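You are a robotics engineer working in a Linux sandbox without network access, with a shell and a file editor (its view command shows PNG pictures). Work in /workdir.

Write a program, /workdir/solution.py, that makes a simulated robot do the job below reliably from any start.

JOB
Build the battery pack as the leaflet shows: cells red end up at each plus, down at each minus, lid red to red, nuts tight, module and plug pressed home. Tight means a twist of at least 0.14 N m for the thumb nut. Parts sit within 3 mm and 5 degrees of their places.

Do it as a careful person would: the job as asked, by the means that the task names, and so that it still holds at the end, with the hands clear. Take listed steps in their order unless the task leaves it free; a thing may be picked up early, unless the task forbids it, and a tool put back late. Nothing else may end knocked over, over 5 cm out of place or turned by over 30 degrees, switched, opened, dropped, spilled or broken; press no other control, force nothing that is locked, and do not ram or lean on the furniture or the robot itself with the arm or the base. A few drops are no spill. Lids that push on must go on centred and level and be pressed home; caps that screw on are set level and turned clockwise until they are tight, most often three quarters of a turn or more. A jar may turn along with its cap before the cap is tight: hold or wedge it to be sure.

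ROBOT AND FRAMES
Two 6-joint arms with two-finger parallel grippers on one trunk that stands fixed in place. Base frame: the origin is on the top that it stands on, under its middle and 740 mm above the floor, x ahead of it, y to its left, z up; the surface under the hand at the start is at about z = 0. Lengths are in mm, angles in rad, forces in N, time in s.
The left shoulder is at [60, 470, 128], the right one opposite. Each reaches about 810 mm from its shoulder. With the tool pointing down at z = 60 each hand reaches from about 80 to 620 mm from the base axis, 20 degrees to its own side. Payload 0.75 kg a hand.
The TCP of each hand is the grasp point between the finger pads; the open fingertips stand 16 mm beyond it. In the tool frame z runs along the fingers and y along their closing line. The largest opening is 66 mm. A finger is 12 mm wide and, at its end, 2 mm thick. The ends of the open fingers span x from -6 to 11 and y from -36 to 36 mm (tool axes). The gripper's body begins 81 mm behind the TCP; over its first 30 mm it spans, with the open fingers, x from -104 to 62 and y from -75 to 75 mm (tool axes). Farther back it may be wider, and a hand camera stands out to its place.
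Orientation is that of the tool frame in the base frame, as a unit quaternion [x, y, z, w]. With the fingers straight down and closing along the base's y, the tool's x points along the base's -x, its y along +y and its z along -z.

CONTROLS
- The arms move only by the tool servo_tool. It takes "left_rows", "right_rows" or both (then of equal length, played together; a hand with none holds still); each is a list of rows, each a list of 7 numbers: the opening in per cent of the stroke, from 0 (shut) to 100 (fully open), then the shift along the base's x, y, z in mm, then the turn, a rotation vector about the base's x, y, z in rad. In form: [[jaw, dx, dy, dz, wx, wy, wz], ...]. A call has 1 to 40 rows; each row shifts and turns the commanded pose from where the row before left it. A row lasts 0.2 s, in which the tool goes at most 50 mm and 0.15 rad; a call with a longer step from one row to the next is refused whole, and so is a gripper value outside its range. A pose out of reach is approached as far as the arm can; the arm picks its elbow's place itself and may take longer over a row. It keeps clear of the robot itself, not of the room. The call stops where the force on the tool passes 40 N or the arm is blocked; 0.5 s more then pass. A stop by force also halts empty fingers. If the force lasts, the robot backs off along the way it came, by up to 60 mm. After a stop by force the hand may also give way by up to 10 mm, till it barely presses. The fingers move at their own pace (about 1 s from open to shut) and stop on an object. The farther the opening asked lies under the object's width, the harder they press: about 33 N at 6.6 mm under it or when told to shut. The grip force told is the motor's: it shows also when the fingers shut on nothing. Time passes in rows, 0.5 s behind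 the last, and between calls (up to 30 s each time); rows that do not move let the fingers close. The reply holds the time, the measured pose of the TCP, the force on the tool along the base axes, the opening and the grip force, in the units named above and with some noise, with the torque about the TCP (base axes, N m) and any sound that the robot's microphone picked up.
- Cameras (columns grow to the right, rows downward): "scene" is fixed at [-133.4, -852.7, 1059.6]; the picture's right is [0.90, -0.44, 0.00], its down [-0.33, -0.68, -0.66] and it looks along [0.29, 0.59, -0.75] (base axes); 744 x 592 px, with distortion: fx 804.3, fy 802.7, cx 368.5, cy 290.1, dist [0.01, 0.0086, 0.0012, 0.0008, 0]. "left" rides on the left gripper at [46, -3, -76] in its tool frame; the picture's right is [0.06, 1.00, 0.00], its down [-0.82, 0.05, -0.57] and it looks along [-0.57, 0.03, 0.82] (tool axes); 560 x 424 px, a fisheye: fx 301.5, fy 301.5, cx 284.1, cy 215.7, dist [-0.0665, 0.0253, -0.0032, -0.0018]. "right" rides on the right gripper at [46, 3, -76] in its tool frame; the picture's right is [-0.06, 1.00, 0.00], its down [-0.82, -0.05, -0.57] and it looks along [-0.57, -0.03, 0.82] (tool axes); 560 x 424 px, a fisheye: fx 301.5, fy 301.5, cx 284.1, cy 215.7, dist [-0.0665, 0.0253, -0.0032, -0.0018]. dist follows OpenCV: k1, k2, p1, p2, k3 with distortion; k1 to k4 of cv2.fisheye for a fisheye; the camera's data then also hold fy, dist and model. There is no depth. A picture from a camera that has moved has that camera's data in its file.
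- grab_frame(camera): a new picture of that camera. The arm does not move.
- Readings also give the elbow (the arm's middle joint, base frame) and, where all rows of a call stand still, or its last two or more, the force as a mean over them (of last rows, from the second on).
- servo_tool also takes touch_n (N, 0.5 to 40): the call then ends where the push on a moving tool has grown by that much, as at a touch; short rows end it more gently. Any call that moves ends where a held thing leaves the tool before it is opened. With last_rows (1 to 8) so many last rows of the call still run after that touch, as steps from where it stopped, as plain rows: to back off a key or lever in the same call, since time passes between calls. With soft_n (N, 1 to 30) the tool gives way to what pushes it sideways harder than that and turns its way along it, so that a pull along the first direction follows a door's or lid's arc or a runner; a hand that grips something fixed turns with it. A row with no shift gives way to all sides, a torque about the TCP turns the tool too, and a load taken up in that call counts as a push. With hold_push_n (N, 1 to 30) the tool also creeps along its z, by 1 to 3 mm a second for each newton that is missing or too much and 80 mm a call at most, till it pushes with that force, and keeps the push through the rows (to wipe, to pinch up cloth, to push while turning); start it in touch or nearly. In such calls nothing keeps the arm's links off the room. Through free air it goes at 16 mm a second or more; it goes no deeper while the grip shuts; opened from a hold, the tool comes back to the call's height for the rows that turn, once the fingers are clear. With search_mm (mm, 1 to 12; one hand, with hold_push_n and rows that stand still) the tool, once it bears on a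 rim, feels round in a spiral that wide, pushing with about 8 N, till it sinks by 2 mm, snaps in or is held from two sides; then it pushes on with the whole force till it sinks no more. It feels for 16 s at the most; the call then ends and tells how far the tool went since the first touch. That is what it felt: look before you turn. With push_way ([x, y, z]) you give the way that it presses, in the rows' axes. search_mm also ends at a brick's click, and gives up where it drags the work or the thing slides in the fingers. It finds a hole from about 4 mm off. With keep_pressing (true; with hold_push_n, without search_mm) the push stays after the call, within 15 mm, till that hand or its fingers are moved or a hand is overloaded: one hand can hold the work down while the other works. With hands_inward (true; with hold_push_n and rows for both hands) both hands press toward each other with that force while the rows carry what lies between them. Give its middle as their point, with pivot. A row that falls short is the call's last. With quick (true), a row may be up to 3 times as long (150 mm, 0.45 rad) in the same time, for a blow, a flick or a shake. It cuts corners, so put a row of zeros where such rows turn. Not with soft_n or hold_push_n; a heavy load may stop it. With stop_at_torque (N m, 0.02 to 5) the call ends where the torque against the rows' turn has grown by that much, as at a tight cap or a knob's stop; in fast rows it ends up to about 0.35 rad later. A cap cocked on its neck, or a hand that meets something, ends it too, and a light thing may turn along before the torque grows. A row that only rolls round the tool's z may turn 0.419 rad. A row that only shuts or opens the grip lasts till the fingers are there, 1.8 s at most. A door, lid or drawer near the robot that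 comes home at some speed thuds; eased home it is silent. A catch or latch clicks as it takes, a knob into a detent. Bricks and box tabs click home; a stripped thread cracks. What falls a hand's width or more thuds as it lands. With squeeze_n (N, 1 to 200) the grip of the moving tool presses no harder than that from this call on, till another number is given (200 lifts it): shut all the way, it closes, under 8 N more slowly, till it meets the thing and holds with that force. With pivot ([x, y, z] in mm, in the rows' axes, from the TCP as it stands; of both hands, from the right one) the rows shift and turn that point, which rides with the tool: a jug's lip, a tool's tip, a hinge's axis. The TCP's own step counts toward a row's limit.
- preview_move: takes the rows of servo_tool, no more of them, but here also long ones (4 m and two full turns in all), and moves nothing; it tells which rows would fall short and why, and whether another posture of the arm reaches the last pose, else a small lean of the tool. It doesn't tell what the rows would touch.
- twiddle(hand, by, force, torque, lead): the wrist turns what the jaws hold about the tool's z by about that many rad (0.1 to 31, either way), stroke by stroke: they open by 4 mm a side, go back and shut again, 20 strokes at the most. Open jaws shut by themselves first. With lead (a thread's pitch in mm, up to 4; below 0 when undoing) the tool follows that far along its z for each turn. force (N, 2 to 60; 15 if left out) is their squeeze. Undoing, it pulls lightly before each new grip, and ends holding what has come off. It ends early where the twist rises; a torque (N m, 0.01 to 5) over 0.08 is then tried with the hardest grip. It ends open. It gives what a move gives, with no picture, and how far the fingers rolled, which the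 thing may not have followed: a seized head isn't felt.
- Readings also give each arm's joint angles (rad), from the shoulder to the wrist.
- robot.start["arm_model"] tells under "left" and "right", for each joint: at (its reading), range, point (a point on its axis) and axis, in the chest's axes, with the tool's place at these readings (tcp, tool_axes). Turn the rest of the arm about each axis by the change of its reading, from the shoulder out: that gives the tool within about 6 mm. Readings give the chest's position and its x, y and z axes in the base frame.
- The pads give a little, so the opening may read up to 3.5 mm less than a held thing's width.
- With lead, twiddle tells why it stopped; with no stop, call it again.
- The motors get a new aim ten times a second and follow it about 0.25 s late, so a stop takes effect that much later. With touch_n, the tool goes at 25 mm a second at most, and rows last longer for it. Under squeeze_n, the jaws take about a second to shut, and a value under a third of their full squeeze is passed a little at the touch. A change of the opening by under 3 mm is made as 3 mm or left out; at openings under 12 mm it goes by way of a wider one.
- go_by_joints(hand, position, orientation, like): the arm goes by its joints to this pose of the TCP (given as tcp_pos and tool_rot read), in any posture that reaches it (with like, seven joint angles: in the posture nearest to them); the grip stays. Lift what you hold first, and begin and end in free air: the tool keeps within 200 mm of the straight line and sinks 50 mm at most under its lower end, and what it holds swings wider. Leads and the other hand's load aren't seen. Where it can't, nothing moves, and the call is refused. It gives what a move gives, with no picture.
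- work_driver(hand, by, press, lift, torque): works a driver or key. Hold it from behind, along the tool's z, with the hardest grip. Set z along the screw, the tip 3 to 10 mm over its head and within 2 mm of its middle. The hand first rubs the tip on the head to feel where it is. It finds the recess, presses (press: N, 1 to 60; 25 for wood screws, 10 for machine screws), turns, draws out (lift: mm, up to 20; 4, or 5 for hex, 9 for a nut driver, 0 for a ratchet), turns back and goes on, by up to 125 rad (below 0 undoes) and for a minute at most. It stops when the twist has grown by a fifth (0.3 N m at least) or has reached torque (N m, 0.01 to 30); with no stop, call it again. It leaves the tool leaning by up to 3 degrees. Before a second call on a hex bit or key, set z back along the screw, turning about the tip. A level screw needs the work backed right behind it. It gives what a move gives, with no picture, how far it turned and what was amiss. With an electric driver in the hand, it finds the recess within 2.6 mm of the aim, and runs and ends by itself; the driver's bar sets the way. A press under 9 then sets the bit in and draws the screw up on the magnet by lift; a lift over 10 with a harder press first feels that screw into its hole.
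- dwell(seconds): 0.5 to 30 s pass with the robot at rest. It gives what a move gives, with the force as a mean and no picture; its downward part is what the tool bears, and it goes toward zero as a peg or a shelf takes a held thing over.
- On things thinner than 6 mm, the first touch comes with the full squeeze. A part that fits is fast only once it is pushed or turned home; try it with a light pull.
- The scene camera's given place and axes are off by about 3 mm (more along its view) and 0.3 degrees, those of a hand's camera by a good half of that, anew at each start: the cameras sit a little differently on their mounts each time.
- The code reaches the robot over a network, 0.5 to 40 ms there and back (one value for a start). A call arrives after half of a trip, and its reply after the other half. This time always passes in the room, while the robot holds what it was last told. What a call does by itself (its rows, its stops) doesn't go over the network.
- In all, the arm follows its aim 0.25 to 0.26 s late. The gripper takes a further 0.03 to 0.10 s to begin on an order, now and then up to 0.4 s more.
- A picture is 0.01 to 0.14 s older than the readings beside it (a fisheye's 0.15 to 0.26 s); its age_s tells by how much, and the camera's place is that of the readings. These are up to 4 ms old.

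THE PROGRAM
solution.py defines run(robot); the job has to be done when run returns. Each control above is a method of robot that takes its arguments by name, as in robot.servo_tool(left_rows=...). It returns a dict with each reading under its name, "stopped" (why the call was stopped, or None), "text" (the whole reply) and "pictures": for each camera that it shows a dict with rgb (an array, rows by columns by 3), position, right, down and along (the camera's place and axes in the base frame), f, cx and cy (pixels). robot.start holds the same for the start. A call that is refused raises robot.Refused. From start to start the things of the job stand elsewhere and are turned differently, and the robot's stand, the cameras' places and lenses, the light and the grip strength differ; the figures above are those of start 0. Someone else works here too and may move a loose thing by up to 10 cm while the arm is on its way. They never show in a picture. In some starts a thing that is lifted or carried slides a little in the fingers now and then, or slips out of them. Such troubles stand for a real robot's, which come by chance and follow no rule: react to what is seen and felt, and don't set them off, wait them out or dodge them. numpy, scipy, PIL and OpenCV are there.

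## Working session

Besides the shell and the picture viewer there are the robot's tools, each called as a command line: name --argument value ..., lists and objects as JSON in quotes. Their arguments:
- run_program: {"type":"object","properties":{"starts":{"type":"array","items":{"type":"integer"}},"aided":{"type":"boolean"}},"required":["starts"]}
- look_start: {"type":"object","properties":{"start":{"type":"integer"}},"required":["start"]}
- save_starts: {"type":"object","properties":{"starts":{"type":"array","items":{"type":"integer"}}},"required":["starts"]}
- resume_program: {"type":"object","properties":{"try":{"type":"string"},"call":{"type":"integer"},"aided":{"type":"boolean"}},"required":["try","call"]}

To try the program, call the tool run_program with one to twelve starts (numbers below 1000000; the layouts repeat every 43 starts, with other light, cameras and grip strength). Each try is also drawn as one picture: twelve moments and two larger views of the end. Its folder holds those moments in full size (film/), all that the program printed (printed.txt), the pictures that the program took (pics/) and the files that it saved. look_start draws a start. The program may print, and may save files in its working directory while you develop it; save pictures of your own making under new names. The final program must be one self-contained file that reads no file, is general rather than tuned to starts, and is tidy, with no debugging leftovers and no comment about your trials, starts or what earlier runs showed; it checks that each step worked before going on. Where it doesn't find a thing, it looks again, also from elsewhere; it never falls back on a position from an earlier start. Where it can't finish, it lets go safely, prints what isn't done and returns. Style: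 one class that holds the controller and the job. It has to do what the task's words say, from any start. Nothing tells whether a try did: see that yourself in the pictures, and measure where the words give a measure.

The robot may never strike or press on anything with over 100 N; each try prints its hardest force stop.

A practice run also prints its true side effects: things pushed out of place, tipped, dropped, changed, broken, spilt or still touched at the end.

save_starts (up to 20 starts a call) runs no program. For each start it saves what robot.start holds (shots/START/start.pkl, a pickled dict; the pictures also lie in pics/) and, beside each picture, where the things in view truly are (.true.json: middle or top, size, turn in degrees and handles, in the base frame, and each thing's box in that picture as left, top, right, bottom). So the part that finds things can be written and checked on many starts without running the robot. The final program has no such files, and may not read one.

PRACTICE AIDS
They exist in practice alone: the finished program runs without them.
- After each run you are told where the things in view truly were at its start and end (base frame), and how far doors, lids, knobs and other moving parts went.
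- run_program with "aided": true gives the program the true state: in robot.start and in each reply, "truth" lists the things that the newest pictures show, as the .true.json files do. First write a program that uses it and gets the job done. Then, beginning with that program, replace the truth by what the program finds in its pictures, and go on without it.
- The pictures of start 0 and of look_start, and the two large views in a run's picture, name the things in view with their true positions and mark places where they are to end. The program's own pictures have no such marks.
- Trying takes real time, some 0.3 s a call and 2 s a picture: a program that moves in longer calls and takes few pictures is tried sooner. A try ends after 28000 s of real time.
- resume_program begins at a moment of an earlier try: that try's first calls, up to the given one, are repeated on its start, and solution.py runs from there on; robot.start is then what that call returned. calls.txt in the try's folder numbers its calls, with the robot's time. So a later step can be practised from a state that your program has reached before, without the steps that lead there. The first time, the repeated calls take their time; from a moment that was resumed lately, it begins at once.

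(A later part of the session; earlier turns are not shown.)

```bash
cd /workdir/runs/064_start193; awk '{print $4}' calls.txt | sed -n '200,649p' | uniq -c | awk '{printf "%s%s ", $1, substr($2,1,2)}'; echo; ls pics | grep png | sed -n '60,130p' | tr '\n' ' '
```

```text
3se 1gr 2se 1gr 1se 1gr 1se 1gr 4se 1gr 1se 2go 2se 1gr 1se 1gr 4se 1gr 1se 2go 2se 1gr 2se 1gr 1se 1gr 1se 1gr 1se 1gr 1se 1gr 1se 1gr 1se 1gr 1se 1gr 1se 1gr 3se 1gr 1se 2go 1se 1gr 2se 1gr 1se 1gr 1se 1gr 3se 1gr 1se 2go 1se 2go 1se 1gr 2se 1gr 2se 1gr 2se 1gr 1se 1gr 2se 1gr 1se 1gr 4se 1gr 1se 2go 2se 1gr 1se 1gr 4se 1gr 1se 2go 2se 1gr 1se 1gr 2se 1gr 1se 1gr 8se 1gr 2se 1gr 1se 1gr 4se 1gr 4se 1gr 1se 2go 1se 1gr 2se 1gr 1se 1gr 1se 1gr 1se 1gr 1se 1gr 1se 1gr 1se 1gr 1se 1gr 1se 1gr 1se 1gr 1se 1gr 1se 1gr 1se 1gr 1se 1gr 2se 1gr 2se 1gr 1se 1gr 1se 1gr 1se 1gr 1se 1gr 1se 1gr 1se 1gr 1se 1gr 1se 1gr 1se 1gr 1se 1gr 1se 1gr 1se 1gr 1se 1gr 1se 1gr 1se 1gr 1se 1gr 1se 1gr 1se 1gr 1se 1gr 1se 1gr 1se 1gr 1se 1gr 1se 1gr 2se 1gr 1se 2go 1se 2go 1se 1gr 2se 1gr 3se 1gr 2se 1gr 1se 1gr 1se 1gr 1se 1gr 1se 1gr 1se 1gr 1se 1gr 1se 1gr 1se 1gr 1se 1gr 1se 1gr 1se 1gr 1se 1gr 1se 1gr 1se 1gr 1se 1gr 1se 1gr 1se 1gr 1se 1gr 1se 1gr 1se 1gr 1se 1gr 1se 1gr 1se 1gr 1se 1gr 1se 1gr 1se 1gr 1se 1gr 1se 1gr 1se 1gr 1se 1gr 1se 1gr 1se 1gr 1se 1gr 1se 1gr 1se 1gr 1se 1gr 1se 1gr 1se 1gr 1se 1gr 1se 1gr 1se 1gr 1se 1gr 1se 1gr 1se 1gr 1se 1gr 1se 1gr 1se 1gr 1se 1gr 1se 1gr 1se 1gr 1se 1gr 2se 1gr 1se 2go 1se 1gr 2se 1gr 1se 1gr 1se 1gr 1se 1gr 1se 1gr 1se 1gr 1se 1gr 1se 1gr 1se 1gr 1se 1gr 1se 1gr 1se 1gr 2se 1gr 2se 1gr 1se 1gr 1se 1gr 1se 1gr 1se 1gr 1se 1gr 1se 1gr 1se 1gr 1se 1gr 1se 1gr 1se 1gr 1se 1gr 1se 1gr 1se 1gr 1se 1gr 1se 1gr 1se 1gr 1se 1gr 1se 1gr 1se 1gr 1se 1gr 1se 1gr 1se 1gr 1se 1gr 2go 1se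 
267_left.png 273_scene.png 276_left.png 278_scene.png 280_left.png 282_scene.png 284_left.png 286_scene.png 288_left.png 290_scene.png 292_right.png 296_left.png 302_scene.png 305_left.png 307_scene.png 309_right.png 313_left.png 322_scene.png 325_left.png 328_right.png 331_left.png 334_left.png 337_scene.png 339_right.png 344_left.png 351_scene.png 353_right.png 358_left.png 365_scene.png 367_right.png 370_right.png 372_right.png 381_right.png 385_right.png 387_right.png 392_right.png 397_left.png 402_scene.png 405_left.png 407_scene.png 409_left.png 411_scene.png 413_left.png 415_scene.png 417_left.png 419_scene.png 421_left.png 423_scene.png 425_left.png 427_scene.png 429_left.png 431_scene.png 434_left.png 437_scene.png 439_left.png 441_scene.png 443_left.png 445_scene.png 447_left.png 449_scene.png 451_left.png 453_scene.png 455_left.png 457_scene.png 459_left.png 461_scene.png 463_left.png 465_scene.png 467_left.png 469_scene.png 471_left.png 
```

```bash
cd /workdir/runs/065_start193; n=$(grep -n "checkpoint put on the spacer" log.txt | head -1 | cut -d: -f1); tail -n +$n log.txt | grep -v nudge | cut -c1-150 | head -120
```

```text
184 == checkpoint put on the spacer
187    fit l 0.5mm 0.12deg cr0:0.61 st1:0.93 ce2:0.91 ce3:0.88 ce4:0.90 ce5:0.63 ce6:0.95 ce7:0.92 li9:0.67 nu11:0.94 0.3s
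187    fit l 0.1mm 0.03deg cr0:0.59 st1:0.94 ce2:0.89 ce3:0.88 ce4:0.73 ce5:0.58 ce6:0.94 ce7:0.85 sp8:0.02 li9:0.68 nu11:0.97 0.2s
187   seen sp8 0.02 0.03 2894 NOT None
187   spot l sp8 False 0.65
187    fit l 0.1mm 0.03deg cr0:0.60 st1:0.93 ce2:0.88 ce3:0.88 ce4:0.81 ce5:0.63 ce6:0.95 ce7:0.92 li9:0.69 nu11:0.97 0.2s
187 == checkpoint put on the spacer
189    fit s 0.2mm 0.03deg cr0:0.84 st1:0.84 sp8:0.10 li9:0.81 nu10:0.97 nu11:0.96 mo12:0.71 pl13:0.94 0.1s
189   seen sp8 0.10 0.07 1407 NOT None
189   spot s sp8 True 0.97 [91.  9.  0.] None
189    fit s 0.3mm 0.04deg cr0:0.82 st1:0.84 ce2:1.00 ce3:1.00 ce4:0.69 ce5:0.48 ce6:1.00 ce7:0.90 sp8:0.78 li9:0.81 nu10:0.97 nu11:1.00 mo12:0.70 pl1
191    fit l 0.2mm 0.13deg cr0:0.60 st1:0.96 ce4:0.88 ce5:0.77 ce6:0.71 li9:0.68 nu10:0.98 nu11:0.94 pl13:0.95 0.3s
191    fit l 0.1mm 0.02deg cr0:0.59 st1:0.95 ce4:0.75 ce5:0.60 ce6:0.70 sp8:0.03 li9:0.70 nu10:0.98 nu11:0.94 pl13:0.95 0.2s
191   seen sp8 0.03 0.05 893 NOT None
191   spot l sp8 False 0.65
191    fit l 0.1mm 0.02deg cr0:0.61 st1:0.96 ce4:0.88 ce5:0.77 ce6:0.71 li9:0.70 nu10:0.98 nu11:0.94 pl13:0.95 0.2s
191 == checkpoint put on the spacer
193    fit s 0.2mm 0.02deg cr0:0.84 st1:0.81 sp8:0.08 li9:0.80 nu10:0.97 nu11:0.96 mo12:0.70 pl13:1.00 0.1s
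193   seen sp8 0.08 0.07 1407 NOT None
193   spot s sp8 True 0.98 [91.  9.  0.] None
193    fit s 0.2mm 0.03deg cr0:0.82 st1:0.81 ce2:1.00 ce3:0.97 ce4:0.76 ce5:0.38 ce6:1.00 ce7:0.87 sp8:0.78 li9:0.81 nu10:0.97 nu11:0.96 mo12:0.70 pl1
195    fit l 0.7mm 0.10deg cr0:0.61 st1:0.94 ce2:0.72 ce3:0.91 ce4:0.96 ce5:0.44 ce6:1.00 ce7:1.00 li9:0.56 nu10:1.00 0.3s
195    fit l 0.3mm 0.04deg cr0:0.56 st1:0.94 ce2:1.00 ce3:0.88 ce4:1.00 ce5:0.80 ce6:1.00 ce7:1.00 sp8:0.01 li9:0.55 nu10:0.97 0.2s
195   seen sp8 0.01 0.03 2728 NOT None
195   spot l sp8 False 0.76
195    fit l 0.3mm 0.04deg cr0:0.61 st1:0.94 ce2:0.72 ce3:0.91 ce4:0.96 ce5:0.44 ce6:1.00 ce7:1.00 li9:0.54 nu10:0.97 0.2s
195 == checkpoint put on the spacer
197    fit s 0.2mm 0.02deg cr0:0.82 st1:0.82 sp8:0.05 li9:0.81 nu10:0.97 nu11:1.00 mo12:0.70 pl13:1.00 0.2s
197   seen sp8 0.05 0.07 1404 NOT None
197   spot s sp8 True 0.98 [90.  9.  0.] None
197    fit s 0.2mm 0.02deg cr0:0.80 st1:0.82 ce2:0.97 ce3:1.00 ce4:0.76 ce5:0.46 ce6:1.00 ce7:0.90 sp8:0.79 li9:0.81 nu10:0.97 nu11:1.00 mo12:0.71 pl1
199    fit l 0.7mm 0.07deg cr0:0.64 st1:0.85 ce2:0.76 ce3:0.91 ce4:1.00 ce5:0.61 ce6:1.00 ce7:0.96 li9:0.53 nu10:1.00 0.3s
199    fit l 0.3mm 0.03deg cr0:0.63 st1:0.85 ce2:0.93 ce3:0.93 ce4:0.92 ce5:1.00 ce6:1.00 ce7:1.00 sp8:0.00 li9:0.52 nu10:1.00 0.2s
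199   seen sp8 0.00 0.03 2706 NOT None
199   spot l sp8 False 0.72
199    fit l 0.3mm 0.03deg cr0:0.64 st1:0.85 ce2:0.76 ce3:0.91 ce4:1.00 ce5:0.58 ce6:1.00 ce7:0.96 li9:0.52 nu10:1.00 0.2s
199 == checkpoint put on the spacer
201    fit s 0.2mm 0.01deg cr0:0.83 st1:0.83 sp8:0.09 li9:0.80 nu10:1.00 nu11:0.96 mo12:0.74 pl13:0.94 0.2s
201   seen sp8 0.09 0.07 1404 NOT None
201   spot s sp8 True 0.97 [90. 10.  0.] None
201    fit s 0.2mm 0.02deg cr0:0.82 st1:0.83 ce2:0.97 ce3:1.00 ce4:0.72 ce5:0.33 ce6:1.00 ce7:0.90 sp8:0.78 li9:0.80 nu10:1.00 nu11:1.00 mo12:0.75 pl1
203    fit l 0.6mm 0.06deg cr0:0.59 st1:0.94 ce2:0.65 li9:0.55 nu10:0.97 nu11:1.00 pl13:0.90 0.2s
203    fit l 0.2mm 0.01deg cr0:0.47 st1:0.94 ce2:0.91 li9:0.55 nu10:0.97 nu11:1.00 pl13:0.90 0.2s
203   seen sp8 0.00 0.03 898 NOT None
203   spot l sp8 False 0.68
203    fit l 0.1mm 0.01deg cr0:0.59 st1:0.94 ce2:0.68 li9:0.55 nu10:0.97 nu11:1.00 pl13:0.90 0.1s
203 == checkpoint put on the spacer
205    fit s 0.1mm 0.01deg cr0:0.82 st1:0.82 sp8:0.09 li9:0.81 nu10:1.00 nu11:1.00 mo12:0.72 pl13:0.94 0.3s
205   seen sp8 0.09 0.07 1404 NOT None
205   spot s sp8 True 0.97 [90.  9.  0.] None
205    fit s 0.1mm 0.01deg cr0:0.80 st1:0.81 ce2:1.00 ce3:1.00 ce4:0.72 ce5:0.42 ce6:1.00 ce7:0.94 sp8:0.78 li9:0.81 nu10:1.00 nu11:1.00 mo12:0.72 pl1
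207    fit r 3.3mm 0.63deg cr0:0.42 st1:0.99 ce2:0.83 0.1s
207    fit r 0.9mm 0.12deg cr0:0.40 st1:0.99 ce2:1.00 0.1s
207   seen sp8 0.00 0.03 1913 NOT None
207   spot r sp8 True 0.99 [88.  8.  0.] None
207    fit r 1.2mm 0.26deg cr0:0.42 st1:0.97 ce2:0.85 sp8:0.78 0.2s
207 == checkpoint put on the spacer
207   choose sp8 left -0.97 2.53 [325. 250.   0.]
212    fit l 0.6mm 0.25deg cr0:0.09 st1:0.98 sp8:0.67 li9:0.87 0.1s
212   seen sp8 0.67 0.29 8043 NOT None
212    fit l 0.2mm 0.01deg cr0:0.08 st1:0.99 sp8:0.75 li9:0.88 0.2s
212   seen sp8 0.75 0.29 8095 NOT None
212    fit l 0.2mm 0.03deg cr0:0.08 st1:0.99 li9:0.88 0.1s
212   seen sp8 0.00 0.00 0 hidden None
212   spot l sp8 False 0.64
212    fit l 0.2mm 0.03deg cr0:0.08 st1:0.99 li9:0.88 0.1s
212 SETBACK the spacer is not where it was
214 ! go_by_joints [] None
215 ! go_by_joints [] None
215 == checkpoint put on the spacer
218    fit s 0.1mm 0.01deg cr0:0.85 st1:0.82 sp8:0.13 li9:0.81 nu10:1.00 nu11:0.96 mo12:0.70 pl13:1.00 0.2s
218   seen sp8 0.13 0.07 1402 NOT None
218   spot s sp8 True 0.97 [90.  9.  0.] None
218    fit s 0.1mm 0.01deg cr0:0.82 st1:0.82 ce2:1.00 ce3:1.00 ce4:0.72 ce5:0.38 ce6:1.00 ce7:0.94 sp8:0.78 li9:0.81 nu10:1.00 nu11:1.00 mo12:0.70 pl1
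221    fit l 0.8mm 0.01deg cr0:0.64 st1:0.90 ce2:0.83 ce3:0.86 ce4:0.96 ce5:0.35 ce6:0.95 ce7:0.96 li9:0.49 nu10:0.97 0.3s
221    fit l 0.3mm 0.03deg cr0:0.60 st1:0.88 ce2:1.00 ce3:1.00 ce4:0.92 ce5:0.60 ce6:0.94 ce7:0.92 sp8:0.00 li9:0.49 nu10:0.97 0.2s
221   seen sp8 0.00 0.03 2700 NOT None
221   spot l sp8 False 0.65
221    fit l 0.4mm 0.04deg cr0:0.65 st1:0.88 ce2:0.83 ce3:0.86 ce4:0.96 ce5:0.35 ce6:0.95 ce7:0.96 li9:0.49 nu10:0.97 0.2s
221 == checkpoint put on the spacer
223    fit s 0.1mm 0.01deg cr0:0.82 st1:0.81 sp8:0.11 li9:0.81 nu10:1.00 nu11:1.00 mo12:0.74 pl13:0.94 0.1s
223   seen sp8 0.11 0.07 1402 NOT None
223   spot s sp8 True 0.97 [90. 10.  0.] None
223    fit s 0.1mm 0.01deg cr0:0.81 st1:0.81 ce2:0.97 ce3:0.97 ce4:0.73 ce5:0.46 ce6:1.00 ce7:0.93 sp8:0.78 li9:0.81 nu10:1.00 nu11:1.00 mo12:0.74 pl1
225    fit l 0.4mm 0.06deg cr0:0.55 st1:0.93 ce2:0.74 li9:0.54 nu10:1.00 nu11:0.97 pl13:0.95 0.2s
225    fit l 0.1mm 0.01deg cr0:0.42 st1:0.93 ce2:0.75 li9:0.55 nu10:1.00 nu11:0.97 pl13:0.95 0.2s
225   seen sp8 0.00 0.03 872 NOT None
225   spot l sp8 False 0.67
225    fit l 0.1mm 0.02deg cr0:0.55 st1:0.93 ce2:0.74 li9:0.54 nu10:1.00 nu11:0.97 pl13:0.95 0.1s
225 == checkpoint put on the spacer
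227    fit s 0.1mm 0.01deg cr0:0.83 st1:0.81 sp8:0.10 li9:0.81 nu10:1.00 nu11:1.00 mo12:0.71 pl13:0.94 0.1s
227   seen sp8 0.10 0.07 1402 NOT None
227   spot s sp8 True 0.97 [90. 10.  0.] None
227    fit s 0.1mm 0.01deg cr0:0.82 st1:0.81 ce2:1.00 ce3:1.00 ce4:0.73 ce5:0.38 ce6:1.00 ce7:0.93 sp8:0.78 li9:0.81 nu10:1.00 nu11:1.00 mo12:0.72 pl1
229    fit l 0.4mm 0.10deg cr0:0.57 st1:0.95 ce4:0.91 ce5:0.78 ce6:0.89 li9:0.76 nu10:0.93 nu11:0.91 pl13:0.95 0.2s
229    fit l 0.1mm 0.02deg cr0:0.54 st1:0.95 ce5:0.64 sp8:0.04 li9:0.76 nu10:0.93 nu11:0.91 pl13:0.95 0.2s
229   seen sp8 0.04 0.05 822 NOT None
229   spot l sp8 False 0.74
229    fit l 0.1mm 0.02deg cr0:0.57 st1:0.96 ce4:0.91 ce5:0.74 ce6:0.89 li9:0.75 nu10:0.93 nu11:0.91 pl13:0.95 0.1s
229 == checkpoint put on the spacer
231    fit s 0.1mm 0.01deg cr0:0.86 st1:0.81 sp8:0.07 li9:0.81 nu10:1.00 nu11:1.00 mo12:0.70 pl13:0.94 0.1s
231   seen sp8 0.07 0.07 1402 NOT None
231   spot s sp8 True 0.96 [90.  9.  0.] None
231    fit s 0.1mm 0.01deg cr0:0.81 st1:0.80 ce2:1.00 ce3:1.00 ce4:0.73 ce5:0.42 ce6:1.00 ce7:0.93 sp8:0.78 li9:0.81 nu10:1.00 nu11:1.00 mo12:0.70 pl1
233    fit l 0.3mm 0.02deg cr0:0.54 st1:0.92 ce2:0.87 li9:0.52 nu10:0.97 nu11:1.00 pl13:0.95 0.2s
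233    fit l 0.1mm 0.01deg cr0:0.43 st1:0.92 ce2:0.81 li9:0.52 nu10:0.95 nu11:1.00 pl13:1.00 0.2s
233   seen sp8 0.00 0.03 953 NOT None
233   spot l sp8 False 0.68
233    fit l 0.1mm 0.01deg cr0:0.54 st1:0.92 ce2:0.87 li9:0.52 nu10:0.97 nu11:1.00 pl13:1.00 0.1s
233 == checkpoint put on the spacer
235    fit s 0.1mm 0.01deg cr0:0.81 st1:0.81 sp8:0.09 li9:0.82 nu10:1.00 nu11:1.00 mo12:0.71 pl13:1.00 0.1s
235   seen sp8 0.09 0.07 1405 NOT None
235   spot s sp8 True 0.98 [90. 10.  0.] None
235    fit s 0.1mm 0.01deg cr0:0.80 st1:0.81 ce2:1.00 ce3:0.97 ce4:0.80 ce5:0.38 ce6:1.00 ce7:0.93 sp8:0.77 li9:0.82 nu10:1.00 nu11:1.00 mo12:0.72 pl1
237    fit l 0.7mm 0.03deg cr0:0.68 st1:0.87 ce2:0.72 ce3:0.86 ce4:0.96 ce5:0.44 ce6:0.95 ce7:1.00 li9:0.53 nu10:0.97 0.2s
237    fit l 0.3mm 0.04deg cr0:0.64 st1:0.87 ce2:1.00 ce3:1.00 ce4:1.00 ce5:0.90 ce6:1.00 ce7:1.00 sp8:0.00 li9:0.52 nu10:0.97 0.2s
237   seen sp8 0.00 0.03 2704 NOT None
237   spot l sp8 False 0.69
237    fit l 0.3mm 0.04deg cr0:0.67 st1:0.87 ce2:0.72 ce3:0.91 ce4:1.00 ce5:0.44 ce6:1.00 ce7:1.00 li9:0.51 nu10:0.97 0.2s
237 == checkpoint put on the spacer
```

```bash
cd /workdir/dev; ls; ls /workdir/runs | tail -30; cat pv.py; sed -n 1,200p src/30_vision.py 2>/dev/null || ls src
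```

```text
a3.py
a6.py
a7.py
a8.py
a9.py
b1.py
b2.py
b3.py
b4.py
b5.py
b6.py
ba.py
ba6.pkl
base.py
build.sh
c1.py
c2.py
cal21.pkl
cal28.pkl
cal35.pkl
cal4.pkl
chk.py
cl.py
crop.py
d1.pkl
d1.py
d2.py
d3.py
d4.py
draw.py
e1.py
e2.py
e3.py
e4.py
ed.py
edg.py
f1.py
fake.py
final_v2.txt
fitshape.py
hooks.py
k1.py
k2.py
k3.py
kin.py
lag.py
lib.py
m1.png
m2.png
m3.png
mont.py
n1.py
n2.py
n3.py
n4.py
n5.py
nutp.py
nuts.py
pal.pkl
pal.py
pal2.py
plot.py
pv.py
pz.py
rect.py
refit.py
rel.py
sc1.py
sc2.py
sc3.py
shapes.py
show.py
slip.py
sm.py
src
strokes.py
tilt.py
tr.py
v0.py
v1.py
w1.py
w2.py
w3.py
x1.py
x2.py
x3.py
x4.py
x5.py
x6.py
x7.py
x8.py
x9.py
xs.py
y1.py
y2.py
y3.py
y4.py
y5.py
y6.py
059_start164
060_start169
061_start169
062_start169
063_start164
063_start169
063_start180
063_start181
063_start182
063_start183
063_start184
063_start185
063_start186
063_start187
063_start188
063_start189
064_start190
064_start191
064_start192
064_start193
064_start194
064_start195
064_start196
064_start197
064_start198
064_start199
064_start200
064_start201
065_start193
065_start195
# pv.py run call... : pictures of these calls with the model drawn in
from draw import *
import json,glob
def view_at(r,n,tag='post'):
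    b,_=revive(f'{r}/{tag}_{n}.pkl');L=load(r+'/calls.pkl');gr=[(c[0],c[2]['camera']) for c in L if c[1]=='grab_frame'];cam=dict(gr)[n]
    fs=sorted(f for f in glob.glob(r+'/pics/*.png') if not os.path.basename(f).startswith('000'));f=fs[len(fs)-len(gr)+[g[0] for g in gr].index(n)]
    p=json.load(open(f[:-4]+'.json'));p['rgb']=cv2.imread(f)[...,::-1];h=b.scene_camera if cam=='scene' else b.hands[cam=='right']
    v=make_view(p) if cam=='scene' else make_view(p,h.mount,h.opening);v.hand=h;v.camera=b.where(h)@h.mount;return b,v
if __name__=='__main__':
    T=[]
    for a in sys.argv[1:]:
        if not a.isdigit(): r='../runs/'+a;continue
        b,v=view_at(r,int(a),'post' if os.path.exists(f'{r}/post_{a}.pkl') else 'pre');img=cv2.resize(overlay(v,b.scene()),(560,424));cv2.putText(img,r[8:]+' '+a,(3,14),0,.5,(255,255,0),1);T.append(img)
    k=min(3,len(T)) if len(T)!=4 else 2;T+=[0*T[0]]*(-len(T)%k)
    cv2.imwrite('m1.png',np.vstack([np.hstack(T[i:i+k]) for i in range(0,len(T),k)])[...,::-1])


# ---------------------------------------------------------------- comparing parts with pictures

TABLE_RGB = np.array([78, 116, 165.0])
# Per colour, once the table is balanced to TABLE_RGB: log brightness, redness, blueness; their spreads; and the
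# correlation of redness with blueness.
PALETTE = np.array([
    [5.76, -0.090, 0.124, 0.20, 0.014, 0.014, -0.10],
    [5.92, -0.036, 0.046, 0.30, 0.015, 0.015, -0.17],
    [5.18, -0.033, 0.044, 0.26, 0.014, 0.014, 0.03],
    [5.62, 0.254, 0.021, 0.18, 0.066, 0.016, -0.43],
    [6.20, -0.025, 0.032, 0.24, 0.025, 0.015, -0.18],
    [5.86, 0.043, -0.202, 0.30, 0.018, 0.045, -0.62],
    [5.05, -0.214, -0.083, 0.25, 0.054, 0.033, 0.85],
    [5.47, -0.213, 0.041, 0.29, 0.070, 0.016, -0.15],
    [5.60, 0.030, -0.159, 0.20, 0.032, 0.040, -0.77],
    [5.66, 0.190, -0.092, 0.23, 0.048, 0.049, -0.85],
    [5.44, -0.115, 0.266, 0.21, 0.026, 0.047, -0.80],
    [5.94, -0.041, 0.043, 0.24, 0.014, 0.017, -0.23],
    [5.27, -0.034, 0.040, 0.27, 0.013, 0.014, 0.00],
    [4.23, -0.029, 0.041, 0.39, 0.016, 0.020, 0.10],
    [0, 0, 0, 1e3, 1e3, 1e3, 0]], np.float32)
# A finger in the tool's frame, y counted outward from the opening: its corners, and the edges that the camera sees.
FINGER_CORNERS = np.array([[9, 0, 16.4], [-1.5, 0, 16], [8.3, 3.4, 16], [-26.4, 6.9, -53], [-25, 9, -62], [0, 26, -75],
                           [19.5, 25, -38], [22.5, 23.5, -61], [27.5, 23.5, -58], [28.5, 23.7, -46], [28.3, 5, -47]])
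FINGER_EDGES = np.array([[[8.53, 3.82, 15], [17.44, 21.1, -28]], [[9, 0.06, 16.51], [0.7, -0.15, 16.09]],
                         [[-1.88, 0.05, 15], [-23.52, 6.07, -45]]])


def hit_solids(shape, eye, way):
    """Distance to the first solid on each ray, that solid's colour and the face that is met."""
    way = np.where(abs(way) < 1e-7, 1e-7, way)
    distance, solid, face = np.full(len(way), np.inf), np.zeros(len(way), int), np.zeros(len(way), int)
    a, b = (shape.low - eye) / way, (shape.high - eye) / way
    inside = np.flatnonzero(np.minimum(a, b).max(1).clip(0) <= np.maximum(a, b).min(1))
    if len(inside):
        way, offset, is_round = way[inside], shape.centre - eye, shape.round
        near, far = 0, np.inf
        for k in range(3):
            middle, half = offset[:, k] / way[:, k, None], shape.half[:, k] / abs(way[:, k, None])
            near, far = np.maximum(near, middle - half), np.minimum(far, middle + half)
        flat = (way[:, :2] ** 2).sum(1)[:, None]
        middle = way[:, :2] @ offset[is_round, :2].T / flat
        square = middle ** 2 - ((offset[is_round, :2] ** 2).sum(1) - shape.half[is_round, 0] ** 2) / flat
        half = np.where(square > 0, np.sqrt(abs(square)), -1)
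        near[:, is_round] = np.maximum(near[:, is_round], middle - half)
        near[:, is_round] += np.where(near[:, is_round] > middle + half, np.inf, 0)
        near[near > far] = np.inf
        solid[inside], distance[inside] = near.argmin(1), near.min(1)
        met = solid[inside]
        gap = abs(way * np.minimum(distance[inside], 1e5)[:, None] - offset[met]) - shape.half[met]
        face[inside] = np.where(is_round[met], 2 * (gap[:, 2] > -1e-4), gap.argmax(1))
    return distance, shape.colour[solid], face


def cast(scene, camera, way):
    """Distance, colour, face and number of the part that each ray (camera's frame) meets first; the table is -1."""
    way = way @ camera[:3, :3].T
    distance, colour = np.full(len(way), np.inf), np.where(way[:, 2] < -0.1, TABLE, ANY)
    face, number = np.zeros(len(way), int), np.full(len(way), -1)
    for i, (shape, where) in enumerate(scene):
        offset = apply(where, shape.middle) - camera[:3, 3]
        near = np.flatnonzero((way @ offset).clip(0) ** 2 >= offset @ offset - shape.radius ** 2)
        if len(near):
            met = hit_solids(shape, apply(inverse(where), camera[:3, 3]), way[near] @ where[:3, :3])
            first = met[0] < distance[near]
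            near = near[first]
            distance[near], colour[near], face[near], number[near] = *(a[first] for a in met), i
    return distance, colour, face, number


def on_finger(points, side, opening):
    return (points + [0, opening / 2, 0]) * [1, side, 1]


def finger_mask(lens, size, mount, opening):
    mask = np.zeros(size, np.uint8)
    for side in (1, -1):
        corners = apply(inverse(mount), on_finger(FINGER_CORNERS, side, opening))
        for piece in (corners[:8], corners[[4, 5, 7, 8, 9, 10]]):
            lines = np.concatenate([piece[:, None] * t + piece * (1 - t) for t in (0, 0.25, 0.5)]).reshape(-1, 3)
            cv2.fillConvexPoly(mask, cv2.convexHull(project(lens, lines).round().astype(np.int32)), 1)
    return cv2.dilate(mask, cv2.getStructuringElement(cv2.MORPH_ELLIPSE, (7, 7))) > 0


def make_view(picture, mount=None, opening=0.0):
    """A picture with its colours balanced on the table, and the part of it that the fingers leave free."""
    rgb, lens = picture["rgb"].astype(np.float32), lens_of(picture)
    y, x = np.indices(rgb.shape[:2])
    free = np.ones(x.shape, bool)
    if mount is not None:
        free = ~finger_mask(lens, x.shape, mount, opening) & (length(np.stack([x, y], -1) - lens.centre) < 292)
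    free[:3] = free[-3:] = free[:, :3] = free[:, -3:] = False
    few = rgb[::4, ::4][free[::4, ::4]]
    red, green, blue = few.T
    table = few[(blue > 1.35 * red) & (green > 1.12 * red) & (blue > 1.15 * green) & (blue > 60)]
    gain = TABLE_RGB / np.median(table, axis=0) if len(table) > 100 else np.ones(3)
    return Record(rgb=cv2.GaussianBlur(rgb * gain.astype(np.float32), (0, 0), 0.6), lens=lens, free=free,
                  camera=camera_pose(picture), hand=None, maps=None)


def usable(view, pixel):
    height, width = view.free.shape
    x, y = pixel[..., 0].round().astype(int), pixel[..., 1].round().astype(int)
    return view.free[y.clip(0, height - 1), x.clip(0, width - 1)]


def in_range(view, points):
    """Whether points are near enough to a camera for the parts' details to show."""
    return length(points - view.camera[:3, 3]) < 2.3 * view.lens.f[0]


def sample(image, pixel):
    pixel = pixel.astype(np.float32)
    return cv2.remap(image, pixel[..., 0], pixel[..., 1], cv2.INTER_LINEAR, borderMode=cv2.BORDER_REPLICATE)


def features(rgb):
    total = rgb.sum(-1) + 24
    return np.stack([np.log(total), (rgb[..., 0] - rgb[..., 1]) / total, (rgb[..., 2] - rgb[..., 1]) / total], -1)


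def likeness(feature, colour, shade=1.0):
    """How like the given colours these pixels are, from 0 to 1; shade widens what is allowed in brightness."""
    known = PALETTE[colour]
    bright, red, blue = np.moveaxis((feature - known[..., :3]) / known[..., 3:6], -1, 0)
    link = known[..., 6]
    return 1 / (1 + (((bright / shade) ** 2 + red ** 2 + (blue - link * red) ** 2 / (1 - link ** 2)) / 12) ** 2)


def loose_likeness(feature, colour):
    """Likeness that allows for the hand's shadow and for glare."""
    glare = 0.7 * (feature[..., 0] > 6.3) * np.isin(colour, (BRASS, GREEN, BLUE))
    return np.maximum(likeness(feature, colour, 1.7), glare)


def normals(lens, seen, tangent):
    along = project(lens, seen + 0.1 * tangent) - project(lens, seen)
    return along[:, ::-1] * [1, -1]


def visible_edges(view, scene, number):
    """Points on one part's visible edges: their places in the part, their normals and the colours on both sides."""
    shape, where = scene[number]
    to_camera = inverse(view.camera) @ where
    eye = inverse(to_camera)[:3, 3]
    skip = max(1, int(3 * length(eye) / view.lens.f[0] / shape.step))
    own, side, at, tangent = (a[::skip].copy() for a in (shape.own, shape.side, shape.at, shape.tangent))
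    flank = side != 0
    out = eye[:2] - shape.centre[own[flank], :2]
    angle = np.arctan2(out[:, 1], out[:, 0]) + side[flank] * np.arccos(
        np.minimum(shape.half[own[flank], 0] / np.maximum(length(out), 1e-6), 1))
    at[flank, 0], at[flank, 1] = np.cos(angle), np.sin(angle)
    point = shape.centre[own] + shape.half[own] * at
    seen = apply(to_camera, point)
    pixel, depth = project(view.lens, seen), length(seen)
    normal = normals(view.lens, seen, tangent @ to_camera[:3, :3].T)
    keep = np.flatnonzero(usable(view, pixel) & (length(normal) * depth > 0.01 * view.lens.f[0]))
    keep = keep[cast(scene, view.camera, unit(seen[keep]))[0] > depth[keep] - 0.3]
    normal = unit(normal[keep])
    beside = pixel[keep] + np.array([-2.4, -0.4, 0.4, 2.4])[:, None, None] * normal
    _, colour, face, _ = (a.reshape(4, -1) for a in cast(scene, view.camera, rays(view.lens, beside.reshape(-1, 2))))
    look = np.where(colour[1] == colour[2], colour * 3 + face, colour)
    clean = (look[0] == look[1]) & (look[2] == look[3]) & (look[1] != look[2])
    edges = Record(point=point[keep[clean]], normal=normal[clean], colours=colour[1:3, clean].T)
    return place_edges(view, edges, where)


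def place_edges(view, edges, where):
    """Sets the edges' pixels, and their slope: how far they move along their normals as the part shifts and turns."""
    to_camera = inverse(view.camera) @ where
    seen = apply(to_camera, edges.point)
    edges.pixel = project(view.lens, seen)
    moved = project(view.lens, seen + 0.01 * to_camera[:3, :3].T[:, None])
    shift = 100 * ((moved - edges.pixel) * edges.normal).sum(2).T
    edges.slope = np.hstack([shift, np.cross(edges.point, shift)])
    return edges


def edge_scores(view, edges, reach):
    """How much each place along each normal, in half pixels, looks like that edge; the steepness and contrast there."""
    offsets = np.arange(-2 * reach - 5, 2 * reach + 6) / 2
    pixel = edges.pixel[:, None] + offsets[:, None] * edges.normal[:, None]
    along = edges.normal[:, None, ::-1] * [1, -1]
    line = sum(sample(view.rgb, pixel + k * along) for k in (-1, 0, 1)) / 3
    light = line ** 2 / 128
    steep, contrast = length(light[:, 6:-4] - light[:, 4:-6]), length(line[:, 10:] - line[:, :-10])
    feature = features(line)
    like = loose_likeness(feature[:, :-10], edges.colours[:, :1])
    like *= loose_likeness(feature[:, 10:], edges.colours[:, 1:])
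    peak = steep / (cv2.dilate(steep, np.ones((1, 11))) + 1e-3)
    score = like * contrast ** 2 / (contrast ** 2 + 18 ** 2) * peak ** 2 * usable(view, pixel[:, 5:-5])
    return score.astype(np.float32), steep, contrast


def nearest_edges(view, edges, reach):
    """The best edge near each point: its offset along the normal, and its weight."""
    score, steep, contrast = edge_scores(view, edges, reach + 2)
    offsets = np.arange(score.shape[1]) / 2 - reach - 2
```

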